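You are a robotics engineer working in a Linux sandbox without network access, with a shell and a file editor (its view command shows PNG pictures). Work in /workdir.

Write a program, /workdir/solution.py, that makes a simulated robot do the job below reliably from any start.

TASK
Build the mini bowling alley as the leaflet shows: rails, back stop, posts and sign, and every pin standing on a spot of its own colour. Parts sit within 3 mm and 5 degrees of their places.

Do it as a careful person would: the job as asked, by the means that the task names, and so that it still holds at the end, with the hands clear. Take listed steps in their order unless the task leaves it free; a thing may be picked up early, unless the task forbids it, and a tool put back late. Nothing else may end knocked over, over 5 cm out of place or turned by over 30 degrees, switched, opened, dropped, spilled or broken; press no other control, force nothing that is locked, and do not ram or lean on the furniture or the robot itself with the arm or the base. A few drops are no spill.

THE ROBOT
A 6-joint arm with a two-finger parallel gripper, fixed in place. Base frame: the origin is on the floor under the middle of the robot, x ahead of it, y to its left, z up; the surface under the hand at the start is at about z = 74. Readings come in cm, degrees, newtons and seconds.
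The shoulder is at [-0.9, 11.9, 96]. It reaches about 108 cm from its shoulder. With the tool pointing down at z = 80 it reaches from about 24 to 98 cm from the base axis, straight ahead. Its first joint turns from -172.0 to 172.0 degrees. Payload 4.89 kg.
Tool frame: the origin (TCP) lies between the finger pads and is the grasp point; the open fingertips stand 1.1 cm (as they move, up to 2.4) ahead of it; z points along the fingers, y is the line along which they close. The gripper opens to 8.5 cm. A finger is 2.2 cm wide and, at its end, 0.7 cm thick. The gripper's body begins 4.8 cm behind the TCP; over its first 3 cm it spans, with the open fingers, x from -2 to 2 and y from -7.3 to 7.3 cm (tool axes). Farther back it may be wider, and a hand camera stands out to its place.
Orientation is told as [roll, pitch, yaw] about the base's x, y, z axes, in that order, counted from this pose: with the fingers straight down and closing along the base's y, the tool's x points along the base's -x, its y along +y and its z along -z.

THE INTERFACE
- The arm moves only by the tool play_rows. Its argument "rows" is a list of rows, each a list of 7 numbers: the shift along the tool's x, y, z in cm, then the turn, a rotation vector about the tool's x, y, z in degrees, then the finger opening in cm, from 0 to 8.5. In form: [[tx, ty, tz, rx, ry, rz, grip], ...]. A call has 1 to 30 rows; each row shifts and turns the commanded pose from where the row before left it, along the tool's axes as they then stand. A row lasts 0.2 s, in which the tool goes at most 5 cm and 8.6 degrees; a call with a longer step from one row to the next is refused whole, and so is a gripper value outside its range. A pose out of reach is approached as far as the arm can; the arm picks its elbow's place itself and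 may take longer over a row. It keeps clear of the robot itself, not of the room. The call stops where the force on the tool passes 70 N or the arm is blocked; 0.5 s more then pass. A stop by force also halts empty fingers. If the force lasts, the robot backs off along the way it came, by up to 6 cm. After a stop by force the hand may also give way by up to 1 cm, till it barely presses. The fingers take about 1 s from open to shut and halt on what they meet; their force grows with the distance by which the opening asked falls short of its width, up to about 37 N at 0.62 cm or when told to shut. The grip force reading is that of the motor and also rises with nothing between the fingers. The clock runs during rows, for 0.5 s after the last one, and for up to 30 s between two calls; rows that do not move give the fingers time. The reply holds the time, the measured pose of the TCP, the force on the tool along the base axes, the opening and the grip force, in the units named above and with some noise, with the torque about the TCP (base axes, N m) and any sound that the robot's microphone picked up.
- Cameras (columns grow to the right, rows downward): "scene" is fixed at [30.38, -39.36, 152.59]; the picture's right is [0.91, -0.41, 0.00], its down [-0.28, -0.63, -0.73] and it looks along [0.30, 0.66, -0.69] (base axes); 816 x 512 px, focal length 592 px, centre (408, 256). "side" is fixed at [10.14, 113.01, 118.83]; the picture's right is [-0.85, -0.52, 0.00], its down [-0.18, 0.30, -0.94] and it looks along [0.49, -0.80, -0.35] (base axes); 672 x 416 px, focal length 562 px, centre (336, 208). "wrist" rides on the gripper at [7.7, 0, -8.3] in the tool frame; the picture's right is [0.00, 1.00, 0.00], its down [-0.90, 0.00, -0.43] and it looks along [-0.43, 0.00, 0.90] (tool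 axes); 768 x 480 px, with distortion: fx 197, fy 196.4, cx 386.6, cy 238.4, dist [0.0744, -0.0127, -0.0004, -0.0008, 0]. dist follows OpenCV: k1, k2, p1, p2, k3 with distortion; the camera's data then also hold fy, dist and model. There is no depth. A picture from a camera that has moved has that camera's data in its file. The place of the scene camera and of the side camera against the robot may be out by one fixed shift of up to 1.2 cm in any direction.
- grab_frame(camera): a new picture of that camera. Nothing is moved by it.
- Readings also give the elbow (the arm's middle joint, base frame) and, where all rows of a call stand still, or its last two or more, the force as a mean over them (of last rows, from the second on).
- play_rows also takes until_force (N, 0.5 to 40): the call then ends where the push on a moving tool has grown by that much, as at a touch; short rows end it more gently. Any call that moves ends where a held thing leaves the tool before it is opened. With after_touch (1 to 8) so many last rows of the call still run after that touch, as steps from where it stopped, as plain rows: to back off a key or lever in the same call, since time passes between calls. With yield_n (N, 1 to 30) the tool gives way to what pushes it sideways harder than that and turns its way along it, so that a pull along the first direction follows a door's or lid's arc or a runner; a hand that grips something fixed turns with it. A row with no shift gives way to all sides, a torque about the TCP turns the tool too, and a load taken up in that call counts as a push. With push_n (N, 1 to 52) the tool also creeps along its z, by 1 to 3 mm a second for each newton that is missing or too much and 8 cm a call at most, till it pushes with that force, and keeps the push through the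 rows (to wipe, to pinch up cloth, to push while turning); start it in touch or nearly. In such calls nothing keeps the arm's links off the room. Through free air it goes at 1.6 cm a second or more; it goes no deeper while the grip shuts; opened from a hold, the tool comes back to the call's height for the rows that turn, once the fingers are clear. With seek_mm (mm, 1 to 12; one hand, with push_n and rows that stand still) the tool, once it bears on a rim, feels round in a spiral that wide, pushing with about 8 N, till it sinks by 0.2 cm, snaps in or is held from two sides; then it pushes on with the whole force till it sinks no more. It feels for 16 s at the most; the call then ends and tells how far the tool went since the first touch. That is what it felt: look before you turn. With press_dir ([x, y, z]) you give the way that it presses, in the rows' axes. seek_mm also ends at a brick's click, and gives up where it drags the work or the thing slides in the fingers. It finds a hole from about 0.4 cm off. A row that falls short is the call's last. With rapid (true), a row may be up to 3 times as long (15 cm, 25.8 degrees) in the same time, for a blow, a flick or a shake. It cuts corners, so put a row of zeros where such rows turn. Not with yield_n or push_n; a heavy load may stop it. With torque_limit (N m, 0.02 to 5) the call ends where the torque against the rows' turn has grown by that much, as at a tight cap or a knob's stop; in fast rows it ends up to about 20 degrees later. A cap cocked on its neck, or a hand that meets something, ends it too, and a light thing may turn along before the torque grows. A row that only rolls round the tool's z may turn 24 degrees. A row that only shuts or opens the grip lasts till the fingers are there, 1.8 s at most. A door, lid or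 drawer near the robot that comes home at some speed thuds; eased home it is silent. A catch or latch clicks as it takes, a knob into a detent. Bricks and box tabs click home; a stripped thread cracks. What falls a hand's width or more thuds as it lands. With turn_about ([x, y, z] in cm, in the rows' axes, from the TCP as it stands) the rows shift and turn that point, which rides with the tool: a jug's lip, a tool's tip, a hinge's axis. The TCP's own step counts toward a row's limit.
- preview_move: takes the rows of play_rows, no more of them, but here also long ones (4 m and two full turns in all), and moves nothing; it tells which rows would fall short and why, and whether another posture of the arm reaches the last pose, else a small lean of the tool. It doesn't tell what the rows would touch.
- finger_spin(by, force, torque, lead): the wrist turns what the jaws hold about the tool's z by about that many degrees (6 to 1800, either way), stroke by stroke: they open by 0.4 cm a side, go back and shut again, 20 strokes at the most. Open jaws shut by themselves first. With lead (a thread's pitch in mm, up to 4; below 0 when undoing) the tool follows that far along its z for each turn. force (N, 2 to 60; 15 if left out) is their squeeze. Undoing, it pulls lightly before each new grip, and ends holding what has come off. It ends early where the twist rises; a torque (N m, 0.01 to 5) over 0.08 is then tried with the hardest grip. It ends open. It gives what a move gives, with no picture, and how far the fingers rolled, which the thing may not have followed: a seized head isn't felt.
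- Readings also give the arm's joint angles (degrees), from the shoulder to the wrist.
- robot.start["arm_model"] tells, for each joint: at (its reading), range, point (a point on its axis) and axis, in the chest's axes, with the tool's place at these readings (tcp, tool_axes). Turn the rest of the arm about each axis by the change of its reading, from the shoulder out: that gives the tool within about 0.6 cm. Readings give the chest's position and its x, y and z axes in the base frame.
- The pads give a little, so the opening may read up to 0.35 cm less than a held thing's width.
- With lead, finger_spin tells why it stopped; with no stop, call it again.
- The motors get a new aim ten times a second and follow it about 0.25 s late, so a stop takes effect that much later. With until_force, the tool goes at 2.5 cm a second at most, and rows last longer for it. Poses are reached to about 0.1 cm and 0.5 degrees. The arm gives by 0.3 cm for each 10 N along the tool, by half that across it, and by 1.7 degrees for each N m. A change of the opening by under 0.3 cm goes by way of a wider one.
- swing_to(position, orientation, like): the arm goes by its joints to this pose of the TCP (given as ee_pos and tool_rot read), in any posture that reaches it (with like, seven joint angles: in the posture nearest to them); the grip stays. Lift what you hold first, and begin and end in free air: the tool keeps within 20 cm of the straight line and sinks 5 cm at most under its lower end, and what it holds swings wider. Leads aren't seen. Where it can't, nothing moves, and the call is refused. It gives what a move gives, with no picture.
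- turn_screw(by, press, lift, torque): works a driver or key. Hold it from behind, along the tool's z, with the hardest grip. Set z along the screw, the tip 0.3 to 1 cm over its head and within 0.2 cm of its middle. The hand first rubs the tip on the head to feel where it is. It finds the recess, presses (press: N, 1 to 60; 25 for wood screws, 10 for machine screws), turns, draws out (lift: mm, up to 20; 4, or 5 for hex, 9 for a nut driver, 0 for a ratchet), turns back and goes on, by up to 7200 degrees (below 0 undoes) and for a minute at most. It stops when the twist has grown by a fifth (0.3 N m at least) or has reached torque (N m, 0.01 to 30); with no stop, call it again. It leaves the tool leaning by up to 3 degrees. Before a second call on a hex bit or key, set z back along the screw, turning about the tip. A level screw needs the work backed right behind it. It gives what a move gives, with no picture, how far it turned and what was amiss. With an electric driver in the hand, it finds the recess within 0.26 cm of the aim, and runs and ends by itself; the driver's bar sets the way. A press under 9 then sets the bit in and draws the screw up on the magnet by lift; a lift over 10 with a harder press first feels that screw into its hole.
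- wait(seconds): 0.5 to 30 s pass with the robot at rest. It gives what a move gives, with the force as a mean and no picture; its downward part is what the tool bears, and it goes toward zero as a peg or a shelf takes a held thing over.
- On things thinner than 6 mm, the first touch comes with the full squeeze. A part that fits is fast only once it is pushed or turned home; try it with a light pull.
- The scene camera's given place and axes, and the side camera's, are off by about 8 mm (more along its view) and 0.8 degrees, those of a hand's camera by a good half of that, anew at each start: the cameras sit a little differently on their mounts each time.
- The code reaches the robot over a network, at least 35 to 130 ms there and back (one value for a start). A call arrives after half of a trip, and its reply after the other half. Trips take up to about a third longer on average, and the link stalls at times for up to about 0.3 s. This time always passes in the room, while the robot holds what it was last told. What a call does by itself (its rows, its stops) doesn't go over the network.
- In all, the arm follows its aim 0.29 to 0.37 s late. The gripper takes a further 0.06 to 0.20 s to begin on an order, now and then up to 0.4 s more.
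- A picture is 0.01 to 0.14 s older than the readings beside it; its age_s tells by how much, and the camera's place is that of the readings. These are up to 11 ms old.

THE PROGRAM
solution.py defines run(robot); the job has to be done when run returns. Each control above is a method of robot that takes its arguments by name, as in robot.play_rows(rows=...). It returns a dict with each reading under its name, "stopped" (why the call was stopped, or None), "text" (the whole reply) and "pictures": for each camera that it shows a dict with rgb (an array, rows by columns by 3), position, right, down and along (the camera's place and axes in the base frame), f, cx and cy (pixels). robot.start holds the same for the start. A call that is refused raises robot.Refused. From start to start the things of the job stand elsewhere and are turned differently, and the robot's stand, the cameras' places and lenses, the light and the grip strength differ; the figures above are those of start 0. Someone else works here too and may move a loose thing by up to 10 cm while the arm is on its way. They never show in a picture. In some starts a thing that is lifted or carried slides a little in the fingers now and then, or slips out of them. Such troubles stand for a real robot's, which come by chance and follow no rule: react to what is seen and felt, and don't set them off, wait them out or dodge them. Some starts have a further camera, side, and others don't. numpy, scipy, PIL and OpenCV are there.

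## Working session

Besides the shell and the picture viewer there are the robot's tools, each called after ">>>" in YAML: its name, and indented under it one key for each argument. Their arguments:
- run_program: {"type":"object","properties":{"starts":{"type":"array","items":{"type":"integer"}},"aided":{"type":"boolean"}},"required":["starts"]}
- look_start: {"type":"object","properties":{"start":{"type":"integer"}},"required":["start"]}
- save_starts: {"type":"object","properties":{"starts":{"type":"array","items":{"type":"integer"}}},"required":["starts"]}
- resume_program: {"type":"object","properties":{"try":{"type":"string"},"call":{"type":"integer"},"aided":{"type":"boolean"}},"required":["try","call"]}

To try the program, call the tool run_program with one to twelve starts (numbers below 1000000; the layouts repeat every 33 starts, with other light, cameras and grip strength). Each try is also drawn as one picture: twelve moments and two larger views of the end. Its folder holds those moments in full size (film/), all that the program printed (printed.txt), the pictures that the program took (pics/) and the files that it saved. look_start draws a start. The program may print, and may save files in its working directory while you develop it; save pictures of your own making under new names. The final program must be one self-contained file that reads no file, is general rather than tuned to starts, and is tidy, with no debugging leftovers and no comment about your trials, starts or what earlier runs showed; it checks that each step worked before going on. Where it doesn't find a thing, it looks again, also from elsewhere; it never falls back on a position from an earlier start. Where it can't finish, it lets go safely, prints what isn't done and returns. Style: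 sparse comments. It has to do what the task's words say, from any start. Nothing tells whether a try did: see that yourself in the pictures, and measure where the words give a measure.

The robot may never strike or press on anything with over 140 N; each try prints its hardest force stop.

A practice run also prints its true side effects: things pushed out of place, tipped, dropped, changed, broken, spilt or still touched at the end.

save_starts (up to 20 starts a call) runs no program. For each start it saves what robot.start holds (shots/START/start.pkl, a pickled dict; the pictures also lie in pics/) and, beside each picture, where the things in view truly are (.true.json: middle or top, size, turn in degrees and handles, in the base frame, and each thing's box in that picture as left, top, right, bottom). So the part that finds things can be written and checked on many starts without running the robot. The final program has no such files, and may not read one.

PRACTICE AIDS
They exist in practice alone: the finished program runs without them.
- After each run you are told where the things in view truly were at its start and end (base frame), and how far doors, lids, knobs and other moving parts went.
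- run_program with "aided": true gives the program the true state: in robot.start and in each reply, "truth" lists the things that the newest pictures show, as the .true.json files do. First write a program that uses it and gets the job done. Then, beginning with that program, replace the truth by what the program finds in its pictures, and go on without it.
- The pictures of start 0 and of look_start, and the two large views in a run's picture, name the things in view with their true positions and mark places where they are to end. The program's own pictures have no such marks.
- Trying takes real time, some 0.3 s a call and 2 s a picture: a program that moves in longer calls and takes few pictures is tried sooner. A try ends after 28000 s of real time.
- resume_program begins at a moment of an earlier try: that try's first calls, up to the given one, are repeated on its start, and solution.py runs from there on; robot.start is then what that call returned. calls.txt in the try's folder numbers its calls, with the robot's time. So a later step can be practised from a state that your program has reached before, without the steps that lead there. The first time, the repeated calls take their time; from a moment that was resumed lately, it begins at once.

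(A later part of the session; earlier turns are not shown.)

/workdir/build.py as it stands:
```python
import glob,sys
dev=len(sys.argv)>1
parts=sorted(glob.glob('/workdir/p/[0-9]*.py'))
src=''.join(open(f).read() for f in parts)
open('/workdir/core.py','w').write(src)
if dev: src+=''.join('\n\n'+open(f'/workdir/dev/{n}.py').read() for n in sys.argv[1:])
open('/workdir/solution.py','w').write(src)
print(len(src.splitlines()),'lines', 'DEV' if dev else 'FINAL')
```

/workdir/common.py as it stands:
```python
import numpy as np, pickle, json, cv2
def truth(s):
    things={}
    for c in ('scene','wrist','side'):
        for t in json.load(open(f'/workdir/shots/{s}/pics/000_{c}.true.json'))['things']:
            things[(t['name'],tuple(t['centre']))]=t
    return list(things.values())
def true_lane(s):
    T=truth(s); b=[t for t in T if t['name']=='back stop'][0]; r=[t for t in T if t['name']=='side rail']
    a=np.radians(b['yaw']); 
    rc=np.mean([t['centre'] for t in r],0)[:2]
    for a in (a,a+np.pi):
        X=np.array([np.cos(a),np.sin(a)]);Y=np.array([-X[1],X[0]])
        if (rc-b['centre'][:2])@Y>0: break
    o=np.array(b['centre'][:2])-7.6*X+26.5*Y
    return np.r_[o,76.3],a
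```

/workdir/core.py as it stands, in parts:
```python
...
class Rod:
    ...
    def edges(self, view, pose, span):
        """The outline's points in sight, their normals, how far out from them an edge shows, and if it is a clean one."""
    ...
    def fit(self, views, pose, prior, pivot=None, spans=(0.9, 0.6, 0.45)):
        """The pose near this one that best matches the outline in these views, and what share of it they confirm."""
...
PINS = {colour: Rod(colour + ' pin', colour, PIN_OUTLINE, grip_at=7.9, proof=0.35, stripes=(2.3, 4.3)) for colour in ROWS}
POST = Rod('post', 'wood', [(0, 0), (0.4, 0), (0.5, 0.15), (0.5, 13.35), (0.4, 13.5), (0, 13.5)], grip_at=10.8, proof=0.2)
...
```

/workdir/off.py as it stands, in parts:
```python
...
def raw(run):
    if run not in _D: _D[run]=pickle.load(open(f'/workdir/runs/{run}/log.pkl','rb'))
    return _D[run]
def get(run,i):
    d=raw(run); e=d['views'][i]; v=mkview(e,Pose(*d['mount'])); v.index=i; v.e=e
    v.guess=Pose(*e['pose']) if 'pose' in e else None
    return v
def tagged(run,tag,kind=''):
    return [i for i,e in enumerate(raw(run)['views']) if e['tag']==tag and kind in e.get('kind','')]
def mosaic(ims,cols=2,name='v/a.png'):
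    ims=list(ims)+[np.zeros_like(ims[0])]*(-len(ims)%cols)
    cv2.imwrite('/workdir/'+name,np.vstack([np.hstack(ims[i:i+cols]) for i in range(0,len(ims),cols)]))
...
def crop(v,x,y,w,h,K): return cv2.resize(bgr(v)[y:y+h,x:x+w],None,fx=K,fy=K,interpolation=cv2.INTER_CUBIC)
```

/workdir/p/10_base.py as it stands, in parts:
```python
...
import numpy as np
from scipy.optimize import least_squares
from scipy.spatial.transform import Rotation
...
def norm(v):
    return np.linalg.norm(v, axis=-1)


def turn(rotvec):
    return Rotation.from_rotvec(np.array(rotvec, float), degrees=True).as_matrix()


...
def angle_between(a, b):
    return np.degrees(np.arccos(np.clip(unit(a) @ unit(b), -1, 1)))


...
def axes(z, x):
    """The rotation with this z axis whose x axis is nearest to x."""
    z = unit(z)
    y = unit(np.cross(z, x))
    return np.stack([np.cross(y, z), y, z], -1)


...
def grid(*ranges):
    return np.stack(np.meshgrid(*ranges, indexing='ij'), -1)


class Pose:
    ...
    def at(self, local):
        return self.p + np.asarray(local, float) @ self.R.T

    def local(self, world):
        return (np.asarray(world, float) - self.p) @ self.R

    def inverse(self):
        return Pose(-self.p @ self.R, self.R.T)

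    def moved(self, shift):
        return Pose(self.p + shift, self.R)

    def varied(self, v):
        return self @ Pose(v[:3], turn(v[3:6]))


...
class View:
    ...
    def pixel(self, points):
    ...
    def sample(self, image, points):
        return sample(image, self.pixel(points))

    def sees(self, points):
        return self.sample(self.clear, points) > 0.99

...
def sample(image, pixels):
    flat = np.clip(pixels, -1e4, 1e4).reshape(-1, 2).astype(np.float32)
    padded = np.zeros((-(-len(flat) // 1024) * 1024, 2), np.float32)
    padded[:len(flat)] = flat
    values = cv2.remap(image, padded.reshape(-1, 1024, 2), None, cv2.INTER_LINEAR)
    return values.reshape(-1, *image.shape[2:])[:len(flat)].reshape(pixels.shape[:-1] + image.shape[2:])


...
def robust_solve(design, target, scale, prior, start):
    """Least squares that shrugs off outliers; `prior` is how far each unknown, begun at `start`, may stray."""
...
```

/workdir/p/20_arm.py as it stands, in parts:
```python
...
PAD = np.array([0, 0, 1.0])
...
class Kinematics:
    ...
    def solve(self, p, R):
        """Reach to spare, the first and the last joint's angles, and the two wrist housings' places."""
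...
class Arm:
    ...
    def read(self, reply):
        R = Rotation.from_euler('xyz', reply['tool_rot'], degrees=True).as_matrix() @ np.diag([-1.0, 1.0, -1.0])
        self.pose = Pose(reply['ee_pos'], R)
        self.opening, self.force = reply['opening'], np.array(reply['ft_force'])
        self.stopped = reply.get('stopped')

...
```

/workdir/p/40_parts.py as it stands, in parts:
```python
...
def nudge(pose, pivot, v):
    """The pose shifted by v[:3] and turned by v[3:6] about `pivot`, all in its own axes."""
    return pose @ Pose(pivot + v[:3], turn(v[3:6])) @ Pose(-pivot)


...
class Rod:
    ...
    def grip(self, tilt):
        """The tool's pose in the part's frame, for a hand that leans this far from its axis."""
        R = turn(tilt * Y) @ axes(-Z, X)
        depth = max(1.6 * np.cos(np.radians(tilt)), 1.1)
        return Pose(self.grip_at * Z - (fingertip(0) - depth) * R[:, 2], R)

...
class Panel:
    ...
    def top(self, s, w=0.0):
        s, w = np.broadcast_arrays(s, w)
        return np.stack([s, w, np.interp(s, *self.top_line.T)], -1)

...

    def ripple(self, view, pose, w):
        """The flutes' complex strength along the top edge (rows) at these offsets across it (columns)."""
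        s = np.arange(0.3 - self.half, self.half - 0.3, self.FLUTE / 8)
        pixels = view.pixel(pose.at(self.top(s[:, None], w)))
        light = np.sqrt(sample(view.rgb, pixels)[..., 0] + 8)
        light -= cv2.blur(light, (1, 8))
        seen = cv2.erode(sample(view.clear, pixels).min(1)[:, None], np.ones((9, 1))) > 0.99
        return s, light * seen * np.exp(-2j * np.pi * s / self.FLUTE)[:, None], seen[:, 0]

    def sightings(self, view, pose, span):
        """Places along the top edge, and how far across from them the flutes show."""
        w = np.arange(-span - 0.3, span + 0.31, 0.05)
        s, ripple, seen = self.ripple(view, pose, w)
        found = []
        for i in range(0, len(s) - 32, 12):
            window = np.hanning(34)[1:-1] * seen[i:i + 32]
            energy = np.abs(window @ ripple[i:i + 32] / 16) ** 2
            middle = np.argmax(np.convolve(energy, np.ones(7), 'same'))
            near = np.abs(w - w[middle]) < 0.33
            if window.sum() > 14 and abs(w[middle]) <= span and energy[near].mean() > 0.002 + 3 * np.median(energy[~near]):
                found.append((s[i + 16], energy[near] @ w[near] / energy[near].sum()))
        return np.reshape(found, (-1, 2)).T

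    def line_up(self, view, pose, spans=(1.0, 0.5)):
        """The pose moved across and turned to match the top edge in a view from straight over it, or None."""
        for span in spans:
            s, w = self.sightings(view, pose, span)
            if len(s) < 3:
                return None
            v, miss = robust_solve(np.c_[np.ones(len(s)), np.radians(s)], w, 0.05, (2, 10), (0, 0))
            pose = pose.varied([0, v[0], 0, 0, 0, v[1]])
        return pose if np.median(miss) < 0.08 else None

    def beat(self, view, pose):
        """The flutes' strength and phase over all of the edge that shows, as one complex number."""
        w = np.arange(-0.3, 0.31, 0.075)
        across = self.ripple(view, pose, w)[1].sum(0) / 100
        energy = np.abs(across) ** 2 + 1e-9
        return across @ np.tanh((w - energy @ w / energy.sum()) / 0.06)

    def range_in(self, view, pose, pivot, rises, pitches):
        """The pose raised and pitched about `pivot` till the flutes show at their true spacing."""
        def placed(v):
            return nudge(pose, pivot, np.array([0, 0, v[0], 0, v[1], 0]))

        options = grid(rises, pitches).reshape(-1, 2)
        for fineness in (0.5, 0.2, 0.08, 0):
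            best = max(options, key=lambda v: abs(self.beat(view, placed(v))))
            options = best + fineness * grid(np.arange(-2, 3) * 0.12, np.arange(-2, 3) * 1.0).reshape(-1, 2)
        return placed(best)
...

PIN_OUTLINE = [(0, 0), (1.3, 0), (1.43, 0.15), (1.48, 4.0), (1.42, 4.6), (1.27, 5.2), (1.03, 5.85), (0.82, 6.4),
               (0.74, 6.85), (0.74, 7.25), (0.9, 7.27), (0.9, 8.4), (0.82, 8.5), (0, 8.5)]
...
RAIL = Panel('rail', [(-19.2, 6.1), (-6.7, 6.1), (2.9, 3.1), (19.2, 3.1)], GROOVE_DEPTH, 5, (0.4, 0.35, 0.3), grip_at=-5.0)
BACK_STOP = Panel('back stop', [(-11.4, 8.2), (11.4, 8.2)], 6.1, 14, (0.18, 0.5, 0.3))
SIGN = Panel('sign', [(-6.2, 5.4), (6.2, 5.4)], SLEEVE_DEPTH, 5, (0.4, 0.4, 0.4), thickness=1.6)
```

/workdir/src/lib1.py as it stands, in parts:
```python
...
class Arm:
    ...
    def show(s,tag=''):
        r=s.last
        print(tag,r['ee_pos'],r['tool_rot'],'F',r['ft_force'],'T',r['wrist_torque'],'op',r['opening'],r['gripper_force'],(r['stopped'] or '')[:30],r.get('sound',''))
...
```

View /workdir/v/a.png

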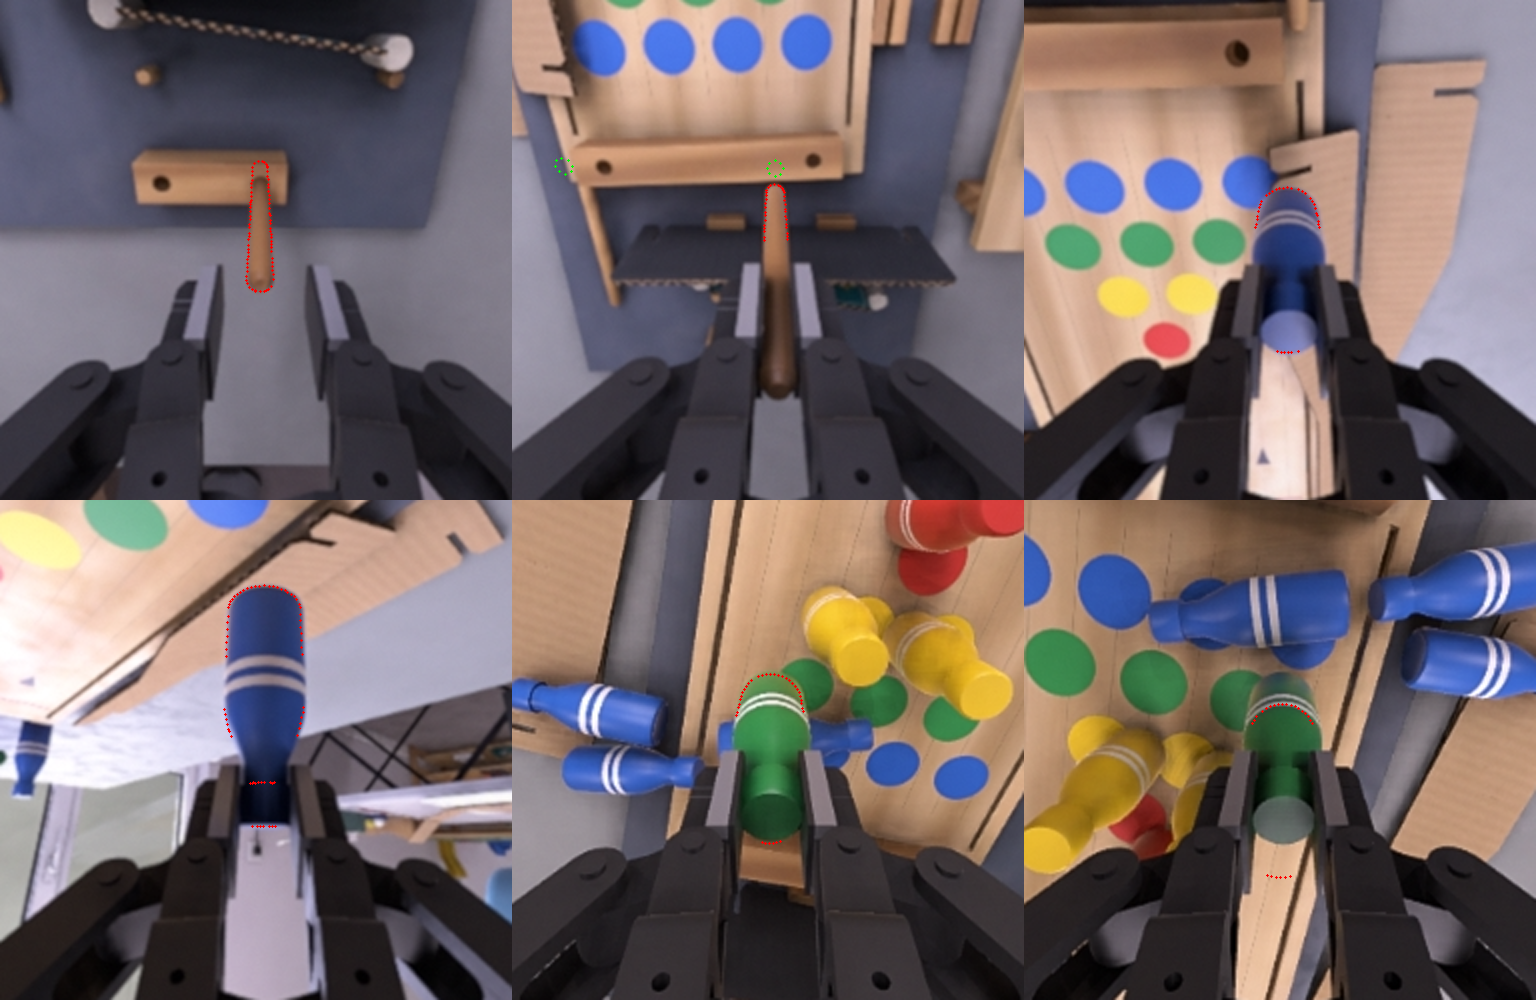

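```bash
cd /workdir && python - <<'E'
s=open('p/40_parts.py').read()
a=s.index("    def ripple(self, view, pose, w):"); b=s.index("PIN_OUTLINE =")
s=s[:a]+'''    def sightings(self, view, pose, span):
        """Places along the top edge, and how far across from them the flutes show."""
        s = np.arange(0.3 - self.half, self.half - 0.3, self.FLUTE / 8)
        w = np.arange(-span - 0.3, span + 0.31, 0.05)
        pixels = view.pixel(pose.at(self.top(s[:, None], w)))
        light = np.sqrt(sample(view.rgb, pixels)[..., 0] + 8)
        seen = cv2.erode(sample(view.clear, pixels).min(1)[:, None], np.ones((9, 1))) > 0.99
        ripple = (light - cv2.blur(light, (1, 8))) * seen * np.exp(-2j * np.pi * s / self.FLUTE)[:, None]
        found = []
        for i in range(0, len(s) - 32, 12):
            window = np.hanning(34)[1:-1] * seen[i:i + 32, 0]
            energy = np.abs(window @ ripple[i:i + 32] / 16) ** 2
            middle = np.argmax(np.convolve(energy, np.ones(7), 'same'))
            near = np.abs(w - w[middle]) < 0.33
            if window.sum() > 14 and abs(w[middle]) <= span and energy[near].mean() > 0.002 + 3 * np.median(energy[~near]):
                found.append((s[i + 16], energy[near] @ w[near] / energy[near].sum()))
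        return np.reshape(found, (-1, 2)).T

    def line_up(self, view, pose, spans):
        """The pose moved across and turned to match the top edge in a view from straight over it, or None."""
        for span in spans:
            s, w = self.sightings(view, pose, span)
            if len(s) < 4:
                return None
            v, miss = robust_solve(np.c_[np.ones(len(s)), np.radians(s)], w, 0.05, (2, 10), (0, 0))
            pose = pose.varied([0, v[0], 0, 0, 0, v[1]])
        return pose if np.median(miss) < 0.08 else None

    def end_shown(self, view, pose, end, span):
        """The point, on the line of the top edge, at which one of its ends shows, or None."""
        t = np.arange(-span - 1, span + 0.6, 0.04)
        beside = self.thickness / 2 + 0.25
        points = pose.at(self.top(end * (self.half + t[:, None]), np.array([-beside, beside, -0.1, 0, 0.1])))
        seen = view.sees(points).all(1)
        if not seen[t < 0.4].all():
            return None
        colours = np.sqrt(view.sample(view.rgb, points[seen]) + 8)
        unlike = norm(colours[:, 2:, None] - colours[:, None, :2]).min(2).mean(1)
        for _ in range(2):
            last = np.argmax(np.cumsum(unlike - 0.45 * np.median(unlike[:25] if _ == 0 else unlike[max(last - 20, 0):last + 1])))
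        return points[last, 3] if 10 < last < len(unlike) - 6 else None

    def locate(self, view, pose):
        """The level pose that matches the top edge and its ends in a view from straight over it, or None."""
        pose = Pose(pose.p, axes(Z, pose.x))
        for across, along in (((1.0, 0.5), 2.0), ((0.5,), 0.7)):
            pose = self.line_up(view, pose, across)
            ends = [self.end_shown(view, pose, end, along) for end in (-1, 1)] if pose else [None]
            if any(end is None for end in ends):
                return None
            normals = np.cross(pose.local(ends) - pose.local(view.pose.p), Y)
            gaps = pose.local(ends) - self.top(np.array([-self.half, self.half]))
            x, z = np.linalg.solve(normals[:, [0, 2]], (normals * gaps).sum(1))
            pose = pose.moved(x * pose.x + z * Z)
        return pose

    def locate_held(self, view, pose, pivot, first):
        """The pose in the fingers, or None. `first` is the view and the pose from when the part was gripped."""
        s = np.arange(-self.half, self.half, self.FLUTE / 8)
        lined = self.line_up(*first, (0.4,)) or first[1]
        edge = first[1].local(lined.at(self.top(s[:, None], np.array([-0.08, 0.08]))))
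        edge = edge[first[0].sees(first[1].at(edge)).all(1)]
        edge = edge[np.abs(edge[:, 0, 0] - first[1].local(first[0].pose.p)[0] - 0) < 6]

        def flutes(view, points):
            light = np.sqrt(view.sample(view.rgb, points)[..., 0] + 8)
            pattern = light[..., 0] - light[..., 1]
            return pattern - uniform_filter1d(pattern, 8)

        pattern = flutes(first[0], first[1].at(edge))

        def best_of(options):
            shifts, turns = options[:, None, None, :3], turn(options[:, 3:] * Y)
            points = pose.at(np.einsum('nij,swj->nswi', turns, edge - pivot) + pivot + shifts)
            seen = view.sees(points).all(-1)
            found = flutes(view, points) * seen
            likeness = found @ pattern / np.sqrt((found ** 2).sum(1) * (seen @ pattern ** 2) + 1e-6) * (seen.mean(1) > 0.5)
            merit = likeness - 0.004 * np.abs(options[:, 3]) - 0.15 * np.abs(options[:, 0])
            return options[np.argmax(merit)], likeness[np.argmax(merit)]

        v, likeness = best_of(grid([0], [-0.05, 0, 0.05], [0], [0]).reshape(-1, 4))
        if likeness < 0.9:
            v, likeness = best_of(grid(np.arange(-0.3, 0.31, 0.1), [v[1]], np.arange(-3, 1.2, 0.1), np.arange(-12, 12.1, 1)).reshape(-1, 4))
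            steps = np.arange(-2, 3)
            for fineness in (1, 0.5):
                v, likeness = best_of(v + fineness * grid(0.04 * steps, 0.03 * steps, 0.05 * steps, 0.4 * steps).reshape(-1, 4))
        self.last = v, likeness
        return nudge(pose, pivot, np.r_[v[0], 0, v[2], 0, v[3], 0]) if likeness > 0.55 else None


'''+s[b:]
s=s.replace("[(-6.2, 5.4), (6.2, 5.4)]","[(-7.8, 5.45), (7.8, 5.45)]")
open('p/40_parts.py','w').write(s)
s=open('p/10_base.py').read()
s=s.replace("from scipy.optimize","from scipy.ndimage import uniform_filter1d\nfrom scipy.optimize")
s=s.replace("    flat = np.clip(pixels, -1e4, 1e4).reshape(-1, 2).astype(np.float32)\n    padded = np.zeros((-(-len(flat) // 1024) * 1024, 2), np.float32)","    flat = np.clip(pixels, -1e4, 1e4).reshape(-1, 2).astype(np.float32)\n    padded = np.zeros(((len(flat) // 1024 + 1) * 1024, 2), np.float32)")
open('p/10_base.py','w').write(s)
E
python build.py; cat > t13.py <<'E'
from off import *
def terr(v,kind,pose,key):
    mid=pose.at(kind.top_line[:,1].max()/2*Z); t=min([t for t in v.truth if key in t['name']],key=lambda t:norm(mid-t['centre']))
    return (mid-t['centre'])@pose.R, t['tilt'], t['centre']
for run in ('014_start8','014_start0'):
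    for i in tagged(run,'look_at_panel'):
        v=get(run,i)
        if v.guess is None: continue
        e,tilt,c=terr(v,RAIL,v.guess,'rail'); g=Pose(np.array(c)-3.05*Z+[0.3,0.5,0.3],axes(Z,v.guess.x))
        p=RAIL.locate(v,g); print(run,i,'tilt',tilt,None if p is None else terr(v,RAIL,p,'rail')[0])
    I=tagged(run,'look_at_load','rail')
    for i in I:
        if i+1 in I:
            a,b=get(run,i),get(run,i+1); grip=a.guess.inverse()@a.tool; pose=b.tool@grip.inverse(); t=time.time()
            p=RAIL.locate_held(b,pose,grip.at(PAD),(a,a.guess))
            print('  held',i,RAIL.last,terr(a,RAIL,a.guess,'rail')[:2],None if p is None else (terr(b,RAIL,p,'rail')[:2],round(angle_between(p.z,Z),1)),'%.1fs'%(time.time()-t))
E
python t13.py
```

```text
1585 lines FINAL
014_start8 29 tilt 0 None
014_start8 32 tilt 0 None
014_start8 57 tilt 6 None
014_start8 60 tilt 0 None
014_start8 85 tilt 0 None
014_start8 89 tilt 54 None
  held 30 (array([-0.2 , -0.02, -0.05, -9.  ]), np.float32(0.97197163)) (array([-0.24, -0.01, -0.26]), 0) ((array([-0.31, -0.04, -0.06]), 2), np.float64(1.7)) 2.6s
  held 58 (array([-0.02, -0.02, -1.25, -2.2 ]), np.float32(0.5236447)) (array([-0.55,  0.03, -0.07]), 1) None 1.7s
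  held 86 (array([ 0.  ,  0.11, -2.05, -0.2 ]), np.float32(0.56621397)) (array([1.45, 0.04, 0.37]), 3) ((array([ 1.35, -0.01, -2.46]), 3), np.float64(10.2)) 2.4s
014_start0 29 tilt 0 [-0.35 -0.07 -0.14]
014_start0 32 tilt 0 None
014_start0 57 tilt 6 None
014_start0 82 tilt 0 None
014_start0 87 tilt 101 None
  held 30 (array([-0.1 , -0.01, -0.2 , -1.8 ]), np.float32(0.9627628)) (array([-0.36, -0.03, -0.19]), 0) ((array([-0.49,  0.01, -0.53]), 8), np.float64(9.9)) 2.1s
  held 83 (array([ 0.  , -0.02, -2.75, 10.2 ]), np.float32(0.45428175)) (array([-0.3 ,  0.04, -0.11]), 0) None 1.4s
  held 84 (array([ 0.12, -0.01, -2.75,  0.2 ]), np.float32(0.8108801)) (array([-0.66,  0.01, -2.48]), 3) ((array([-0.4 , -3.79, -0.68]), 101), np.float64(10.4)) 2.3s
```

```bash
cd /workdir && cat > t12.py <<'E'
from off import *
run='014_start8'
pose=Pose([42.2,25.9,74.3],turn(92*Z))
best=[]
for i in range(114,300):
    e=raw(run)['views'][i]; c=(Pose(*e['tool'])@Pose(*raw(run)['mount']))
    best.append((norm(c.p-[44,26,100]),i))
ims=[]
for _,i in sorted(best)[:1]:
    v=get(run,i)
    for s0 in (-21,11):
        S=np.arange(s0,s0+10,0.02); H=np.arange(4,-4,-0.02)
        im=np.ascontiguousarray(v.sample(v.rgb,pose.at(np.stack(np.broadcast_arrays(S[None],H[:,None],0),-1)))[...,::-1].astype(np.uint8))
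        for x in range(0,500,50): cv2.line(im,(x,0),(x,8),(0,0,255)); cv2.line(im,(0,x),(8,x),(0,0,255))
        ims.append(im)
v=get('014_start0',29); im=crop(v,0,90,167,133,3)[:400,:500]; im2=crop(v,601,90,167,133,3)[:400,:500]
pad=lambda a:cv2.copyMakeBorder(a,0,400-a.shape[0],0,500-a.shape[1],0)
mosaic([pad(a[:400,:500]) for a in ims+[im,im2]])
E
python t12.py
```

```text
(no output)
```

View /workdir/v/a.png

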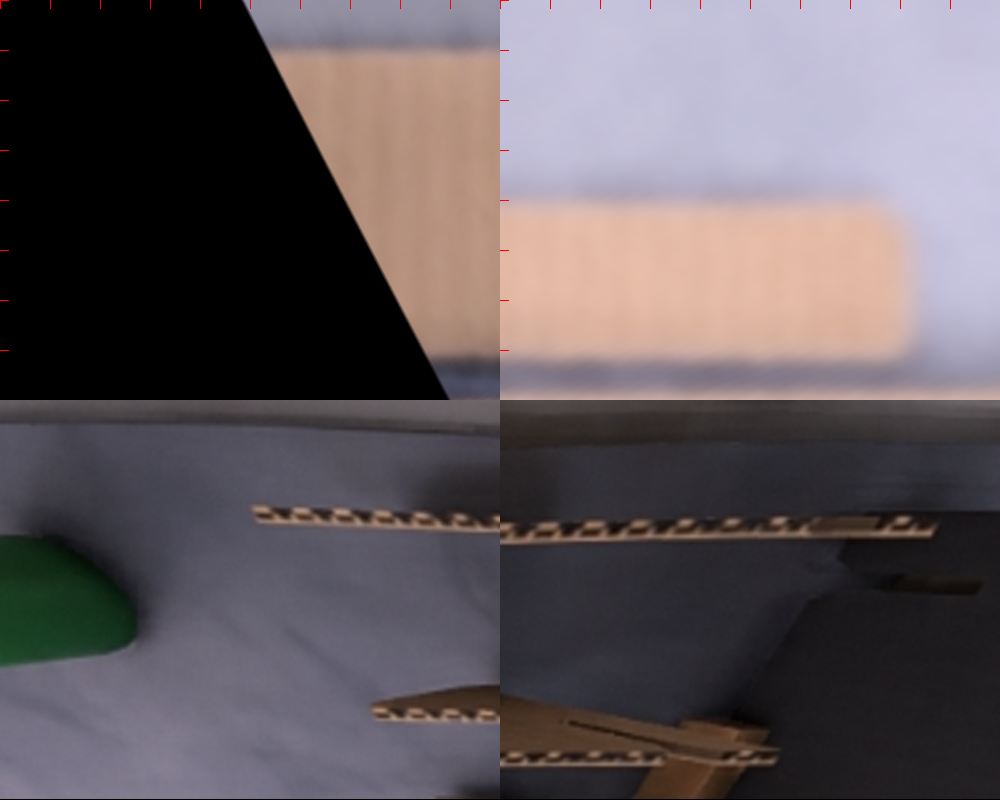

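```bash
cd /workdir && cat > t14.py <<'E'
from off import *
for run in ('014_start8','014_start0'):
    I=tagged(run,'look_at_load')
    I=[i for i in I if i-1 not in I and 'rail' not in raw(run)['views'][i]['kind']]
    for i in I[:26]:
        v=get(run,i); name=v.e['kind']; kind=POST if 'post' in name else PINS[name.split()[0]]
        g=v.guess; pivot=v.e['pivot']; tau=np.degrees(np.arctan2(-g.z@v.tool.x,-g.z@v.tool.z))
        c=g.at(kind.length/2*Z); t=min([t for t in v.truth if name.split()[0] in t['name']] or [None],key=lambda t:t and norm(c-t['centre']))
        pts,n,off,cl=kind.edges(v,g,0.45)
        p,sup=kind.fit([v],g,(0.1,0.08,0.1,0.5,0.5),pivot,spans=(0.45,0.45))
        p2,sup2=kind.fit([v],g,(0.05,0.08,1.0,0.5,0.5),pivot,spans=(0.45,0.45))
        print(i,name[:6],'tau %.0f'%tau,'true',t and ((t['centre']-c)@g.R,t['tilt']),'n',len(cl),cl.sum(),'off %.2f'%np.median(off[cl] if cl.any() else 9),'sup %.2f %.2f'%(sup,sup2),g.local(p.p),g.local(p2.p))
E
python t14.py | sed 's/array//g'
```

```text
188 post tau 0 true (([ 0.07, -0.02,  0.  ]), 0) n 34 29 off -0.02 sup 0.89 0.88 [0.15 0.02 0.03] [0.03 0.02 0.37]
190 post tau 0 true (([ 0.04, -0.05, -0.05]), 0) n 34 29 off 0.02 sup 1.00 1.00 [0.09 0.01 0.03] [0.   0.   0.28]
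218 post tau -0 true (([ 0.12,  0.03, -0.05]), 0) n 34 31 off 0.02 sup 0.97 0.97 [0.09 0.01 0.03] [-0.01  0.01  0.27]
246 post tau -0 true (([ 0.15, -0.01,  0.02]), 0) n 36 33 off 0.01 sup 1.00 1.00 [0.2  0.01 0.05] [0.01 0.   0.54]
274 post tau -0 true (([ 0.15, -0.02,  0.06]), 0) n 33 32 off 0.01 sup 1.00 1.00 [ 0.15 -0.01  0.04] [ 0.01 -0.01  0.41]
302 blue p tau -0 true (([-0.07, -0.02,  0.05]), 1) n 34 0 off 9.00 sup 0.00 0.00 [0. 0. 0.] [0. 0. 0.]
309 blue p tau 45 true (([-0.1 ,  0.07,  0.03]), 1) n 68 25 off -0.05 sup 0.46 0.43 [ 0.1   0.06 -0.09] [ 0.02  0.04 -0.1 ]
316 blue p tau -0 true (([-0.  , -0.02,  0.07]), 0) n 37 0 off 9.00 sup 0.00 0.00 [0. 0. 0.] [0. 0. 0.]
324 blue p tau -0 true (([ 0.68, -0.01,  0.42]), 21) n 35 0 off 9.00 sup 0.00 0.00 [0. 0. 0.] [0. 0. 0.]
331 blue p tau -0 true (([ 0.06, -0.  ,  0.02]), 0) n 36 0 off 9.00 sup 0.00 0.00 [0. 0. 0.] [0. 0. 0.]
339 blue p tau 15 true (([-0.18,  0.01, -0.07]), 0) n 43 0 off 9.00 sup 0.00 0.00 [0. 0. 0.] [0. 0. 0.]
354 blue p tau -0 true (([0.13, 0.02, 0.07]), 0) n 36 1 off -0.19 sup 0.00 0.00 [0. 0. 0.] [0. 0. 0.]
393 blue p tau 45 true (([ 0.09, -0.06,  0.07]), 1) n 62 24 off -0.07 sup 0.44 0.42 [ 0.12 -0.09 -0.09] [ 0.05 -0.1  -0.1 ]
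439 blue p tau 0 true (([ 0.1 ,  0.03, -0.07]), 2) n 37 0 off 9.00 sup 0.00 0.00 [0. 0. 0.] [0. 0. 0.]
480 yellow tau -0 true (([-0.04, -0.05, -0.09]), 0) n 36 20 off -0.04 sup 0.54 0.54 [ 0.04  0.   -0.06] [ 0.05  0.01 -0.09]
492 yellow tau 0 true (([-0.06,  0.09, -0.03]), 1) n 35 23 off -0.03 sup 0.51 0.50 [-0.07  0.08 -0.03] [-0.03  0.07 -0.09]
499 yellow tau -1 true (([ 0.  ,  0.  , -0.04]), 0) n 37 11 off -0.05 sup 0.00 0.00 [0. 0. 0.] [0. 0. 0.]
514 yellow tau -0 true (([-0.03,  0.01, -0.09]), 1) n 36 21 off -0.03 sup 0.49 0.46 [-0.01  0.04 -0.05] [ 0.02  0.03 -0.11]
521 yellow tau 0 true (([-0.03, -0.03, -0.07]), 1) n 37 25 off -0.05 sup 0.61 0.61 [ 0.03 -0.06 -0.06] [ 0.04 -0.05 -0.08]
524 red pi tau -0 true (([ 0.05, -0.01, -0.1 ]), 0) n 35 18 off -0.06 sup 0.47 0.46 [ 0.02  0.09 -0.05] [ 0.03  0.1  -0.08]
531 red pi tau -0 true (([-0.11, -0.01,  0.03]), 1) n 37 6 off -0.02 sup 0.00 0.00 [0. 0. 0.] [0. 0. 0.]
538 yellow tau 0 true (([-0.04, -0.06, -0.1 ]), 1) n 35 25 off 0.00 sup 0.70 0.70 [-0.02 -0.03 -0.05] [ 0.   -0.03 -0.09]
541 red pi tau -0 true (([ 0.  , -0.04,  0.03]), 0) n 35 12 off 0.04 sup 0.53 0.53 [ 0.    0.39 -0.01] [ 0.03  0.4  -0.09]
549 red pi tau -0 true (([-0.06,  0.07, -0.01]), 1) n 37 9 off -0.06 sup 0.00 0.00 [0. 0. 0.] [0. 0. 0.]
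556 red pi tau 0 true (([ 0.01,  0.03, -0.01]), 1) n 37 16 off 0.00 sup 0.49 0.47 [-0.05  0.28  0.06] [-0.08  0.3   0.1 ]
161 post tau -0 true (([ 0.05, -0.03,  0.05]), 0) n 33 27 off -0.02 sup 0.82 0.81 [0.1  0.04 0.01] [0.03 0.04 0.15]
163 post tau -0 true (([ 0.15, -0.01, -0.01]), 0) n 33 28 off -0.02 sup 0.82 0.88 [0.09 0.03 0.02] [0.01 0.03 0.41]
191 post tau -0 true (([0.02, 0.07, 0.05]), 0) n 31 28 off 0.00 sup 0.85 0.88 [0.03 0.02 0.01] [-0.    0.01  0.11]
219 post tau 0 true (([ 0.09, -0.  , -0.  ]), 0) n 32 27 off -0.02 sup 0.84 0.83 [0.15 0.03 0.04] [0.01 0.03 0.48]
247 post tau 0 true (([ 0.1 , -0.01, -0.01]), 1) n 35 30 off -0.02 sup 0.91 0.94 [0.18 0.01 0.04] [0.02 0.01 0.57]
275 post tau -0 true (([-0.02, -0.03,  0.01]), 1) n 34 27 off 0.03 sup 0.79 0.78 [-0.04  0.03 -0.  ] [-0.02  0.03 -0.19]
303 blue p tau -0 true (([-0.08, -0.05, -0.12]), 1) n 37 0 off 9.00 sup 0.00 0.00 [0. 0. 0.] [0. 0. 0.]
333 blue p tau 0 true (([-1.03,  0.07, -0.06]), 0) n 39 11 off 0.08 sup 0.00 0.00 [0. 0. 0.] [0. 0. 0.]
355 yellow tau -0 true (([-0.15,  0.03, -0.07]), 0) n 37 24 off -0.02 sup 0.63 0.61 [-0.09  0.08 -0.03] [-0.06  0.08 -0.1 ]
359 yellow tau 15 true (([ 0.  ,  0.03, -0.57]), 1) n 47 18 off 0.14 sup 0.56 0.60 [-0.19  0.08 -0.28] [-0.08  0.09 -0.46]
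362 red pi tau -0 true (([-0.08, -0.04, -0.06]), 1) n 36 19 off -0.01 sup 0.46 0.46 [-0.04  0.06 -0.  ] [-0.03  0.05 -0.02]
398 red pi tau -0 true (([-0.03,  0.01, -0.04]), 0) n 40 3 off -0.03 sup 0.00 0.00 [0. 0. 0.] [0. 0. 0.]
405 red pi tau 0 true (([ 0.06,  0.  , -0.08]), 1) n 39 20 off -0.09 sup 0.49 0.47 [ 0.05  0.11 -0.01] [0.04 0.11 0.02]
412 red pi tau -0 true (([-0.07, -0.05,  0.  ]), 1) n 37 1 off -0.19 sup 0.00 0.00 [0. 0. 0.] [0. 0. 0.]
422 yellow tau -0 true (([ 0.01,  0.01, -0.08]), 0) n 36 31 off -0.01 sup 0.73 0.78 [ 0.02  0.04 -0.02] [ 0.03  0.04 -0.02]
425 yellow tau -0 true (([ 0.  , -0.03, -0.01]), 0) n 37 22 off 0.02 sup 0.56 0.57 [-0.04  0.03 -0.04] [ 0.04  0.02 -0.29]
431 red pi tau -0 true (([ 0.01,  0.02, -0.06]), 1) n 38 20 off -0.07 sup 0.43 0.43 [ 0.    0.21 -0.01] [ 0.    0.21 -0.01]
438 yellow tau 0 true (([ 0.03,  0.05, -0.05]), 0) n 38 16 off -0.01 sup 0.37 0.37 [0.03 0.05 0.02] [0.02 0.05 0.05]
448 yellow tau 0 true (([-0.  , -0.04, -0.08]), 0) n 37 25 off -0.01 sup 0.56 0.56 [-0.05  0.08 -0.04] [-0.02  0.09 -0.1 ]
456 yellow tau 0 true (([-0.01,  0.01, -0.1 ]), 0) n 36 22 off -0.07 sup 0.51 0.51 [ 0.04  0.1  -0.07] [ 0.06  0.1  -0.1 ]
459 yellow tau 0 true (([-0.08,  0.07, -0.14]), 0) n 38 23 off 0.05 sup 0.50 0.49 [-0.09  0.13  0.05] [-0.09  0.13  0.06]
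462 red pi tau -0 true (([ 0.08,  0.07, -0.08]), 1) n 39 5 off 0.02 sup 0.00 0.00 [0. 0. 0.] [0. 0. 0.]
469 red pi tau 0 true (([ 0.04,  0.03, -0.15]), 1) n 37 13 off -0.02 sup 0.46 0.47 [ 0.09  0.21 -0.03] [ 0.08  0.22 -0.  ]
476 red pi tau -0 true (([-0.06, -0.07,  0.02]), 0) n 37 6 off 0.02 sup 0.00 0.00 [0. 0. 0.] [0. 0. 0.]
486 red pi tau 0 true (([-0.  ,  0.  , -0.03]), 0) n 37 19 off -0.09 sup 0.46 0.46 [0.04 0.15 0.01] [0.02 0.15 0.05]
497 blue p tau 0 true (([-0.11, -0.02, -0.09]), 0) n 37 0 off 9.00 sup 0.00 0.00 [0. 0. 0.] [0. 0. 0.]
```

```bash
cd /workdir && wc -l p/*.py dev/*.py && cat build.py
```

```text
  294 p/10_base.py
  153 p/20_arm.py
   80 p/30_lane.py
  274 p/40_parts.py
  187 p/50_find.py
  120 p/60_room.py
  477 p/70_job.py
   20 dev/log.py
   34 dev/survey.py
   59 dev/trace.py
 1698 total
import glob,sys
dev=len(sys.argv)>1
parts=sorted(glob.glob('/workdir/p/[0-9]*.py'))
src=''.join(open(f).read() for f in parts)
open('/workdir/core.py','w').write(src)
if dev: src+=''.join('\n\n'+open(f'/workdir/dev/{n}.py').read() for n in sys.argv[1:])
open('/workdir/solution.py','w').write(src)
print(len(src.splitlines()),'lines', 'DEV' if dev else 'FINAL')
```

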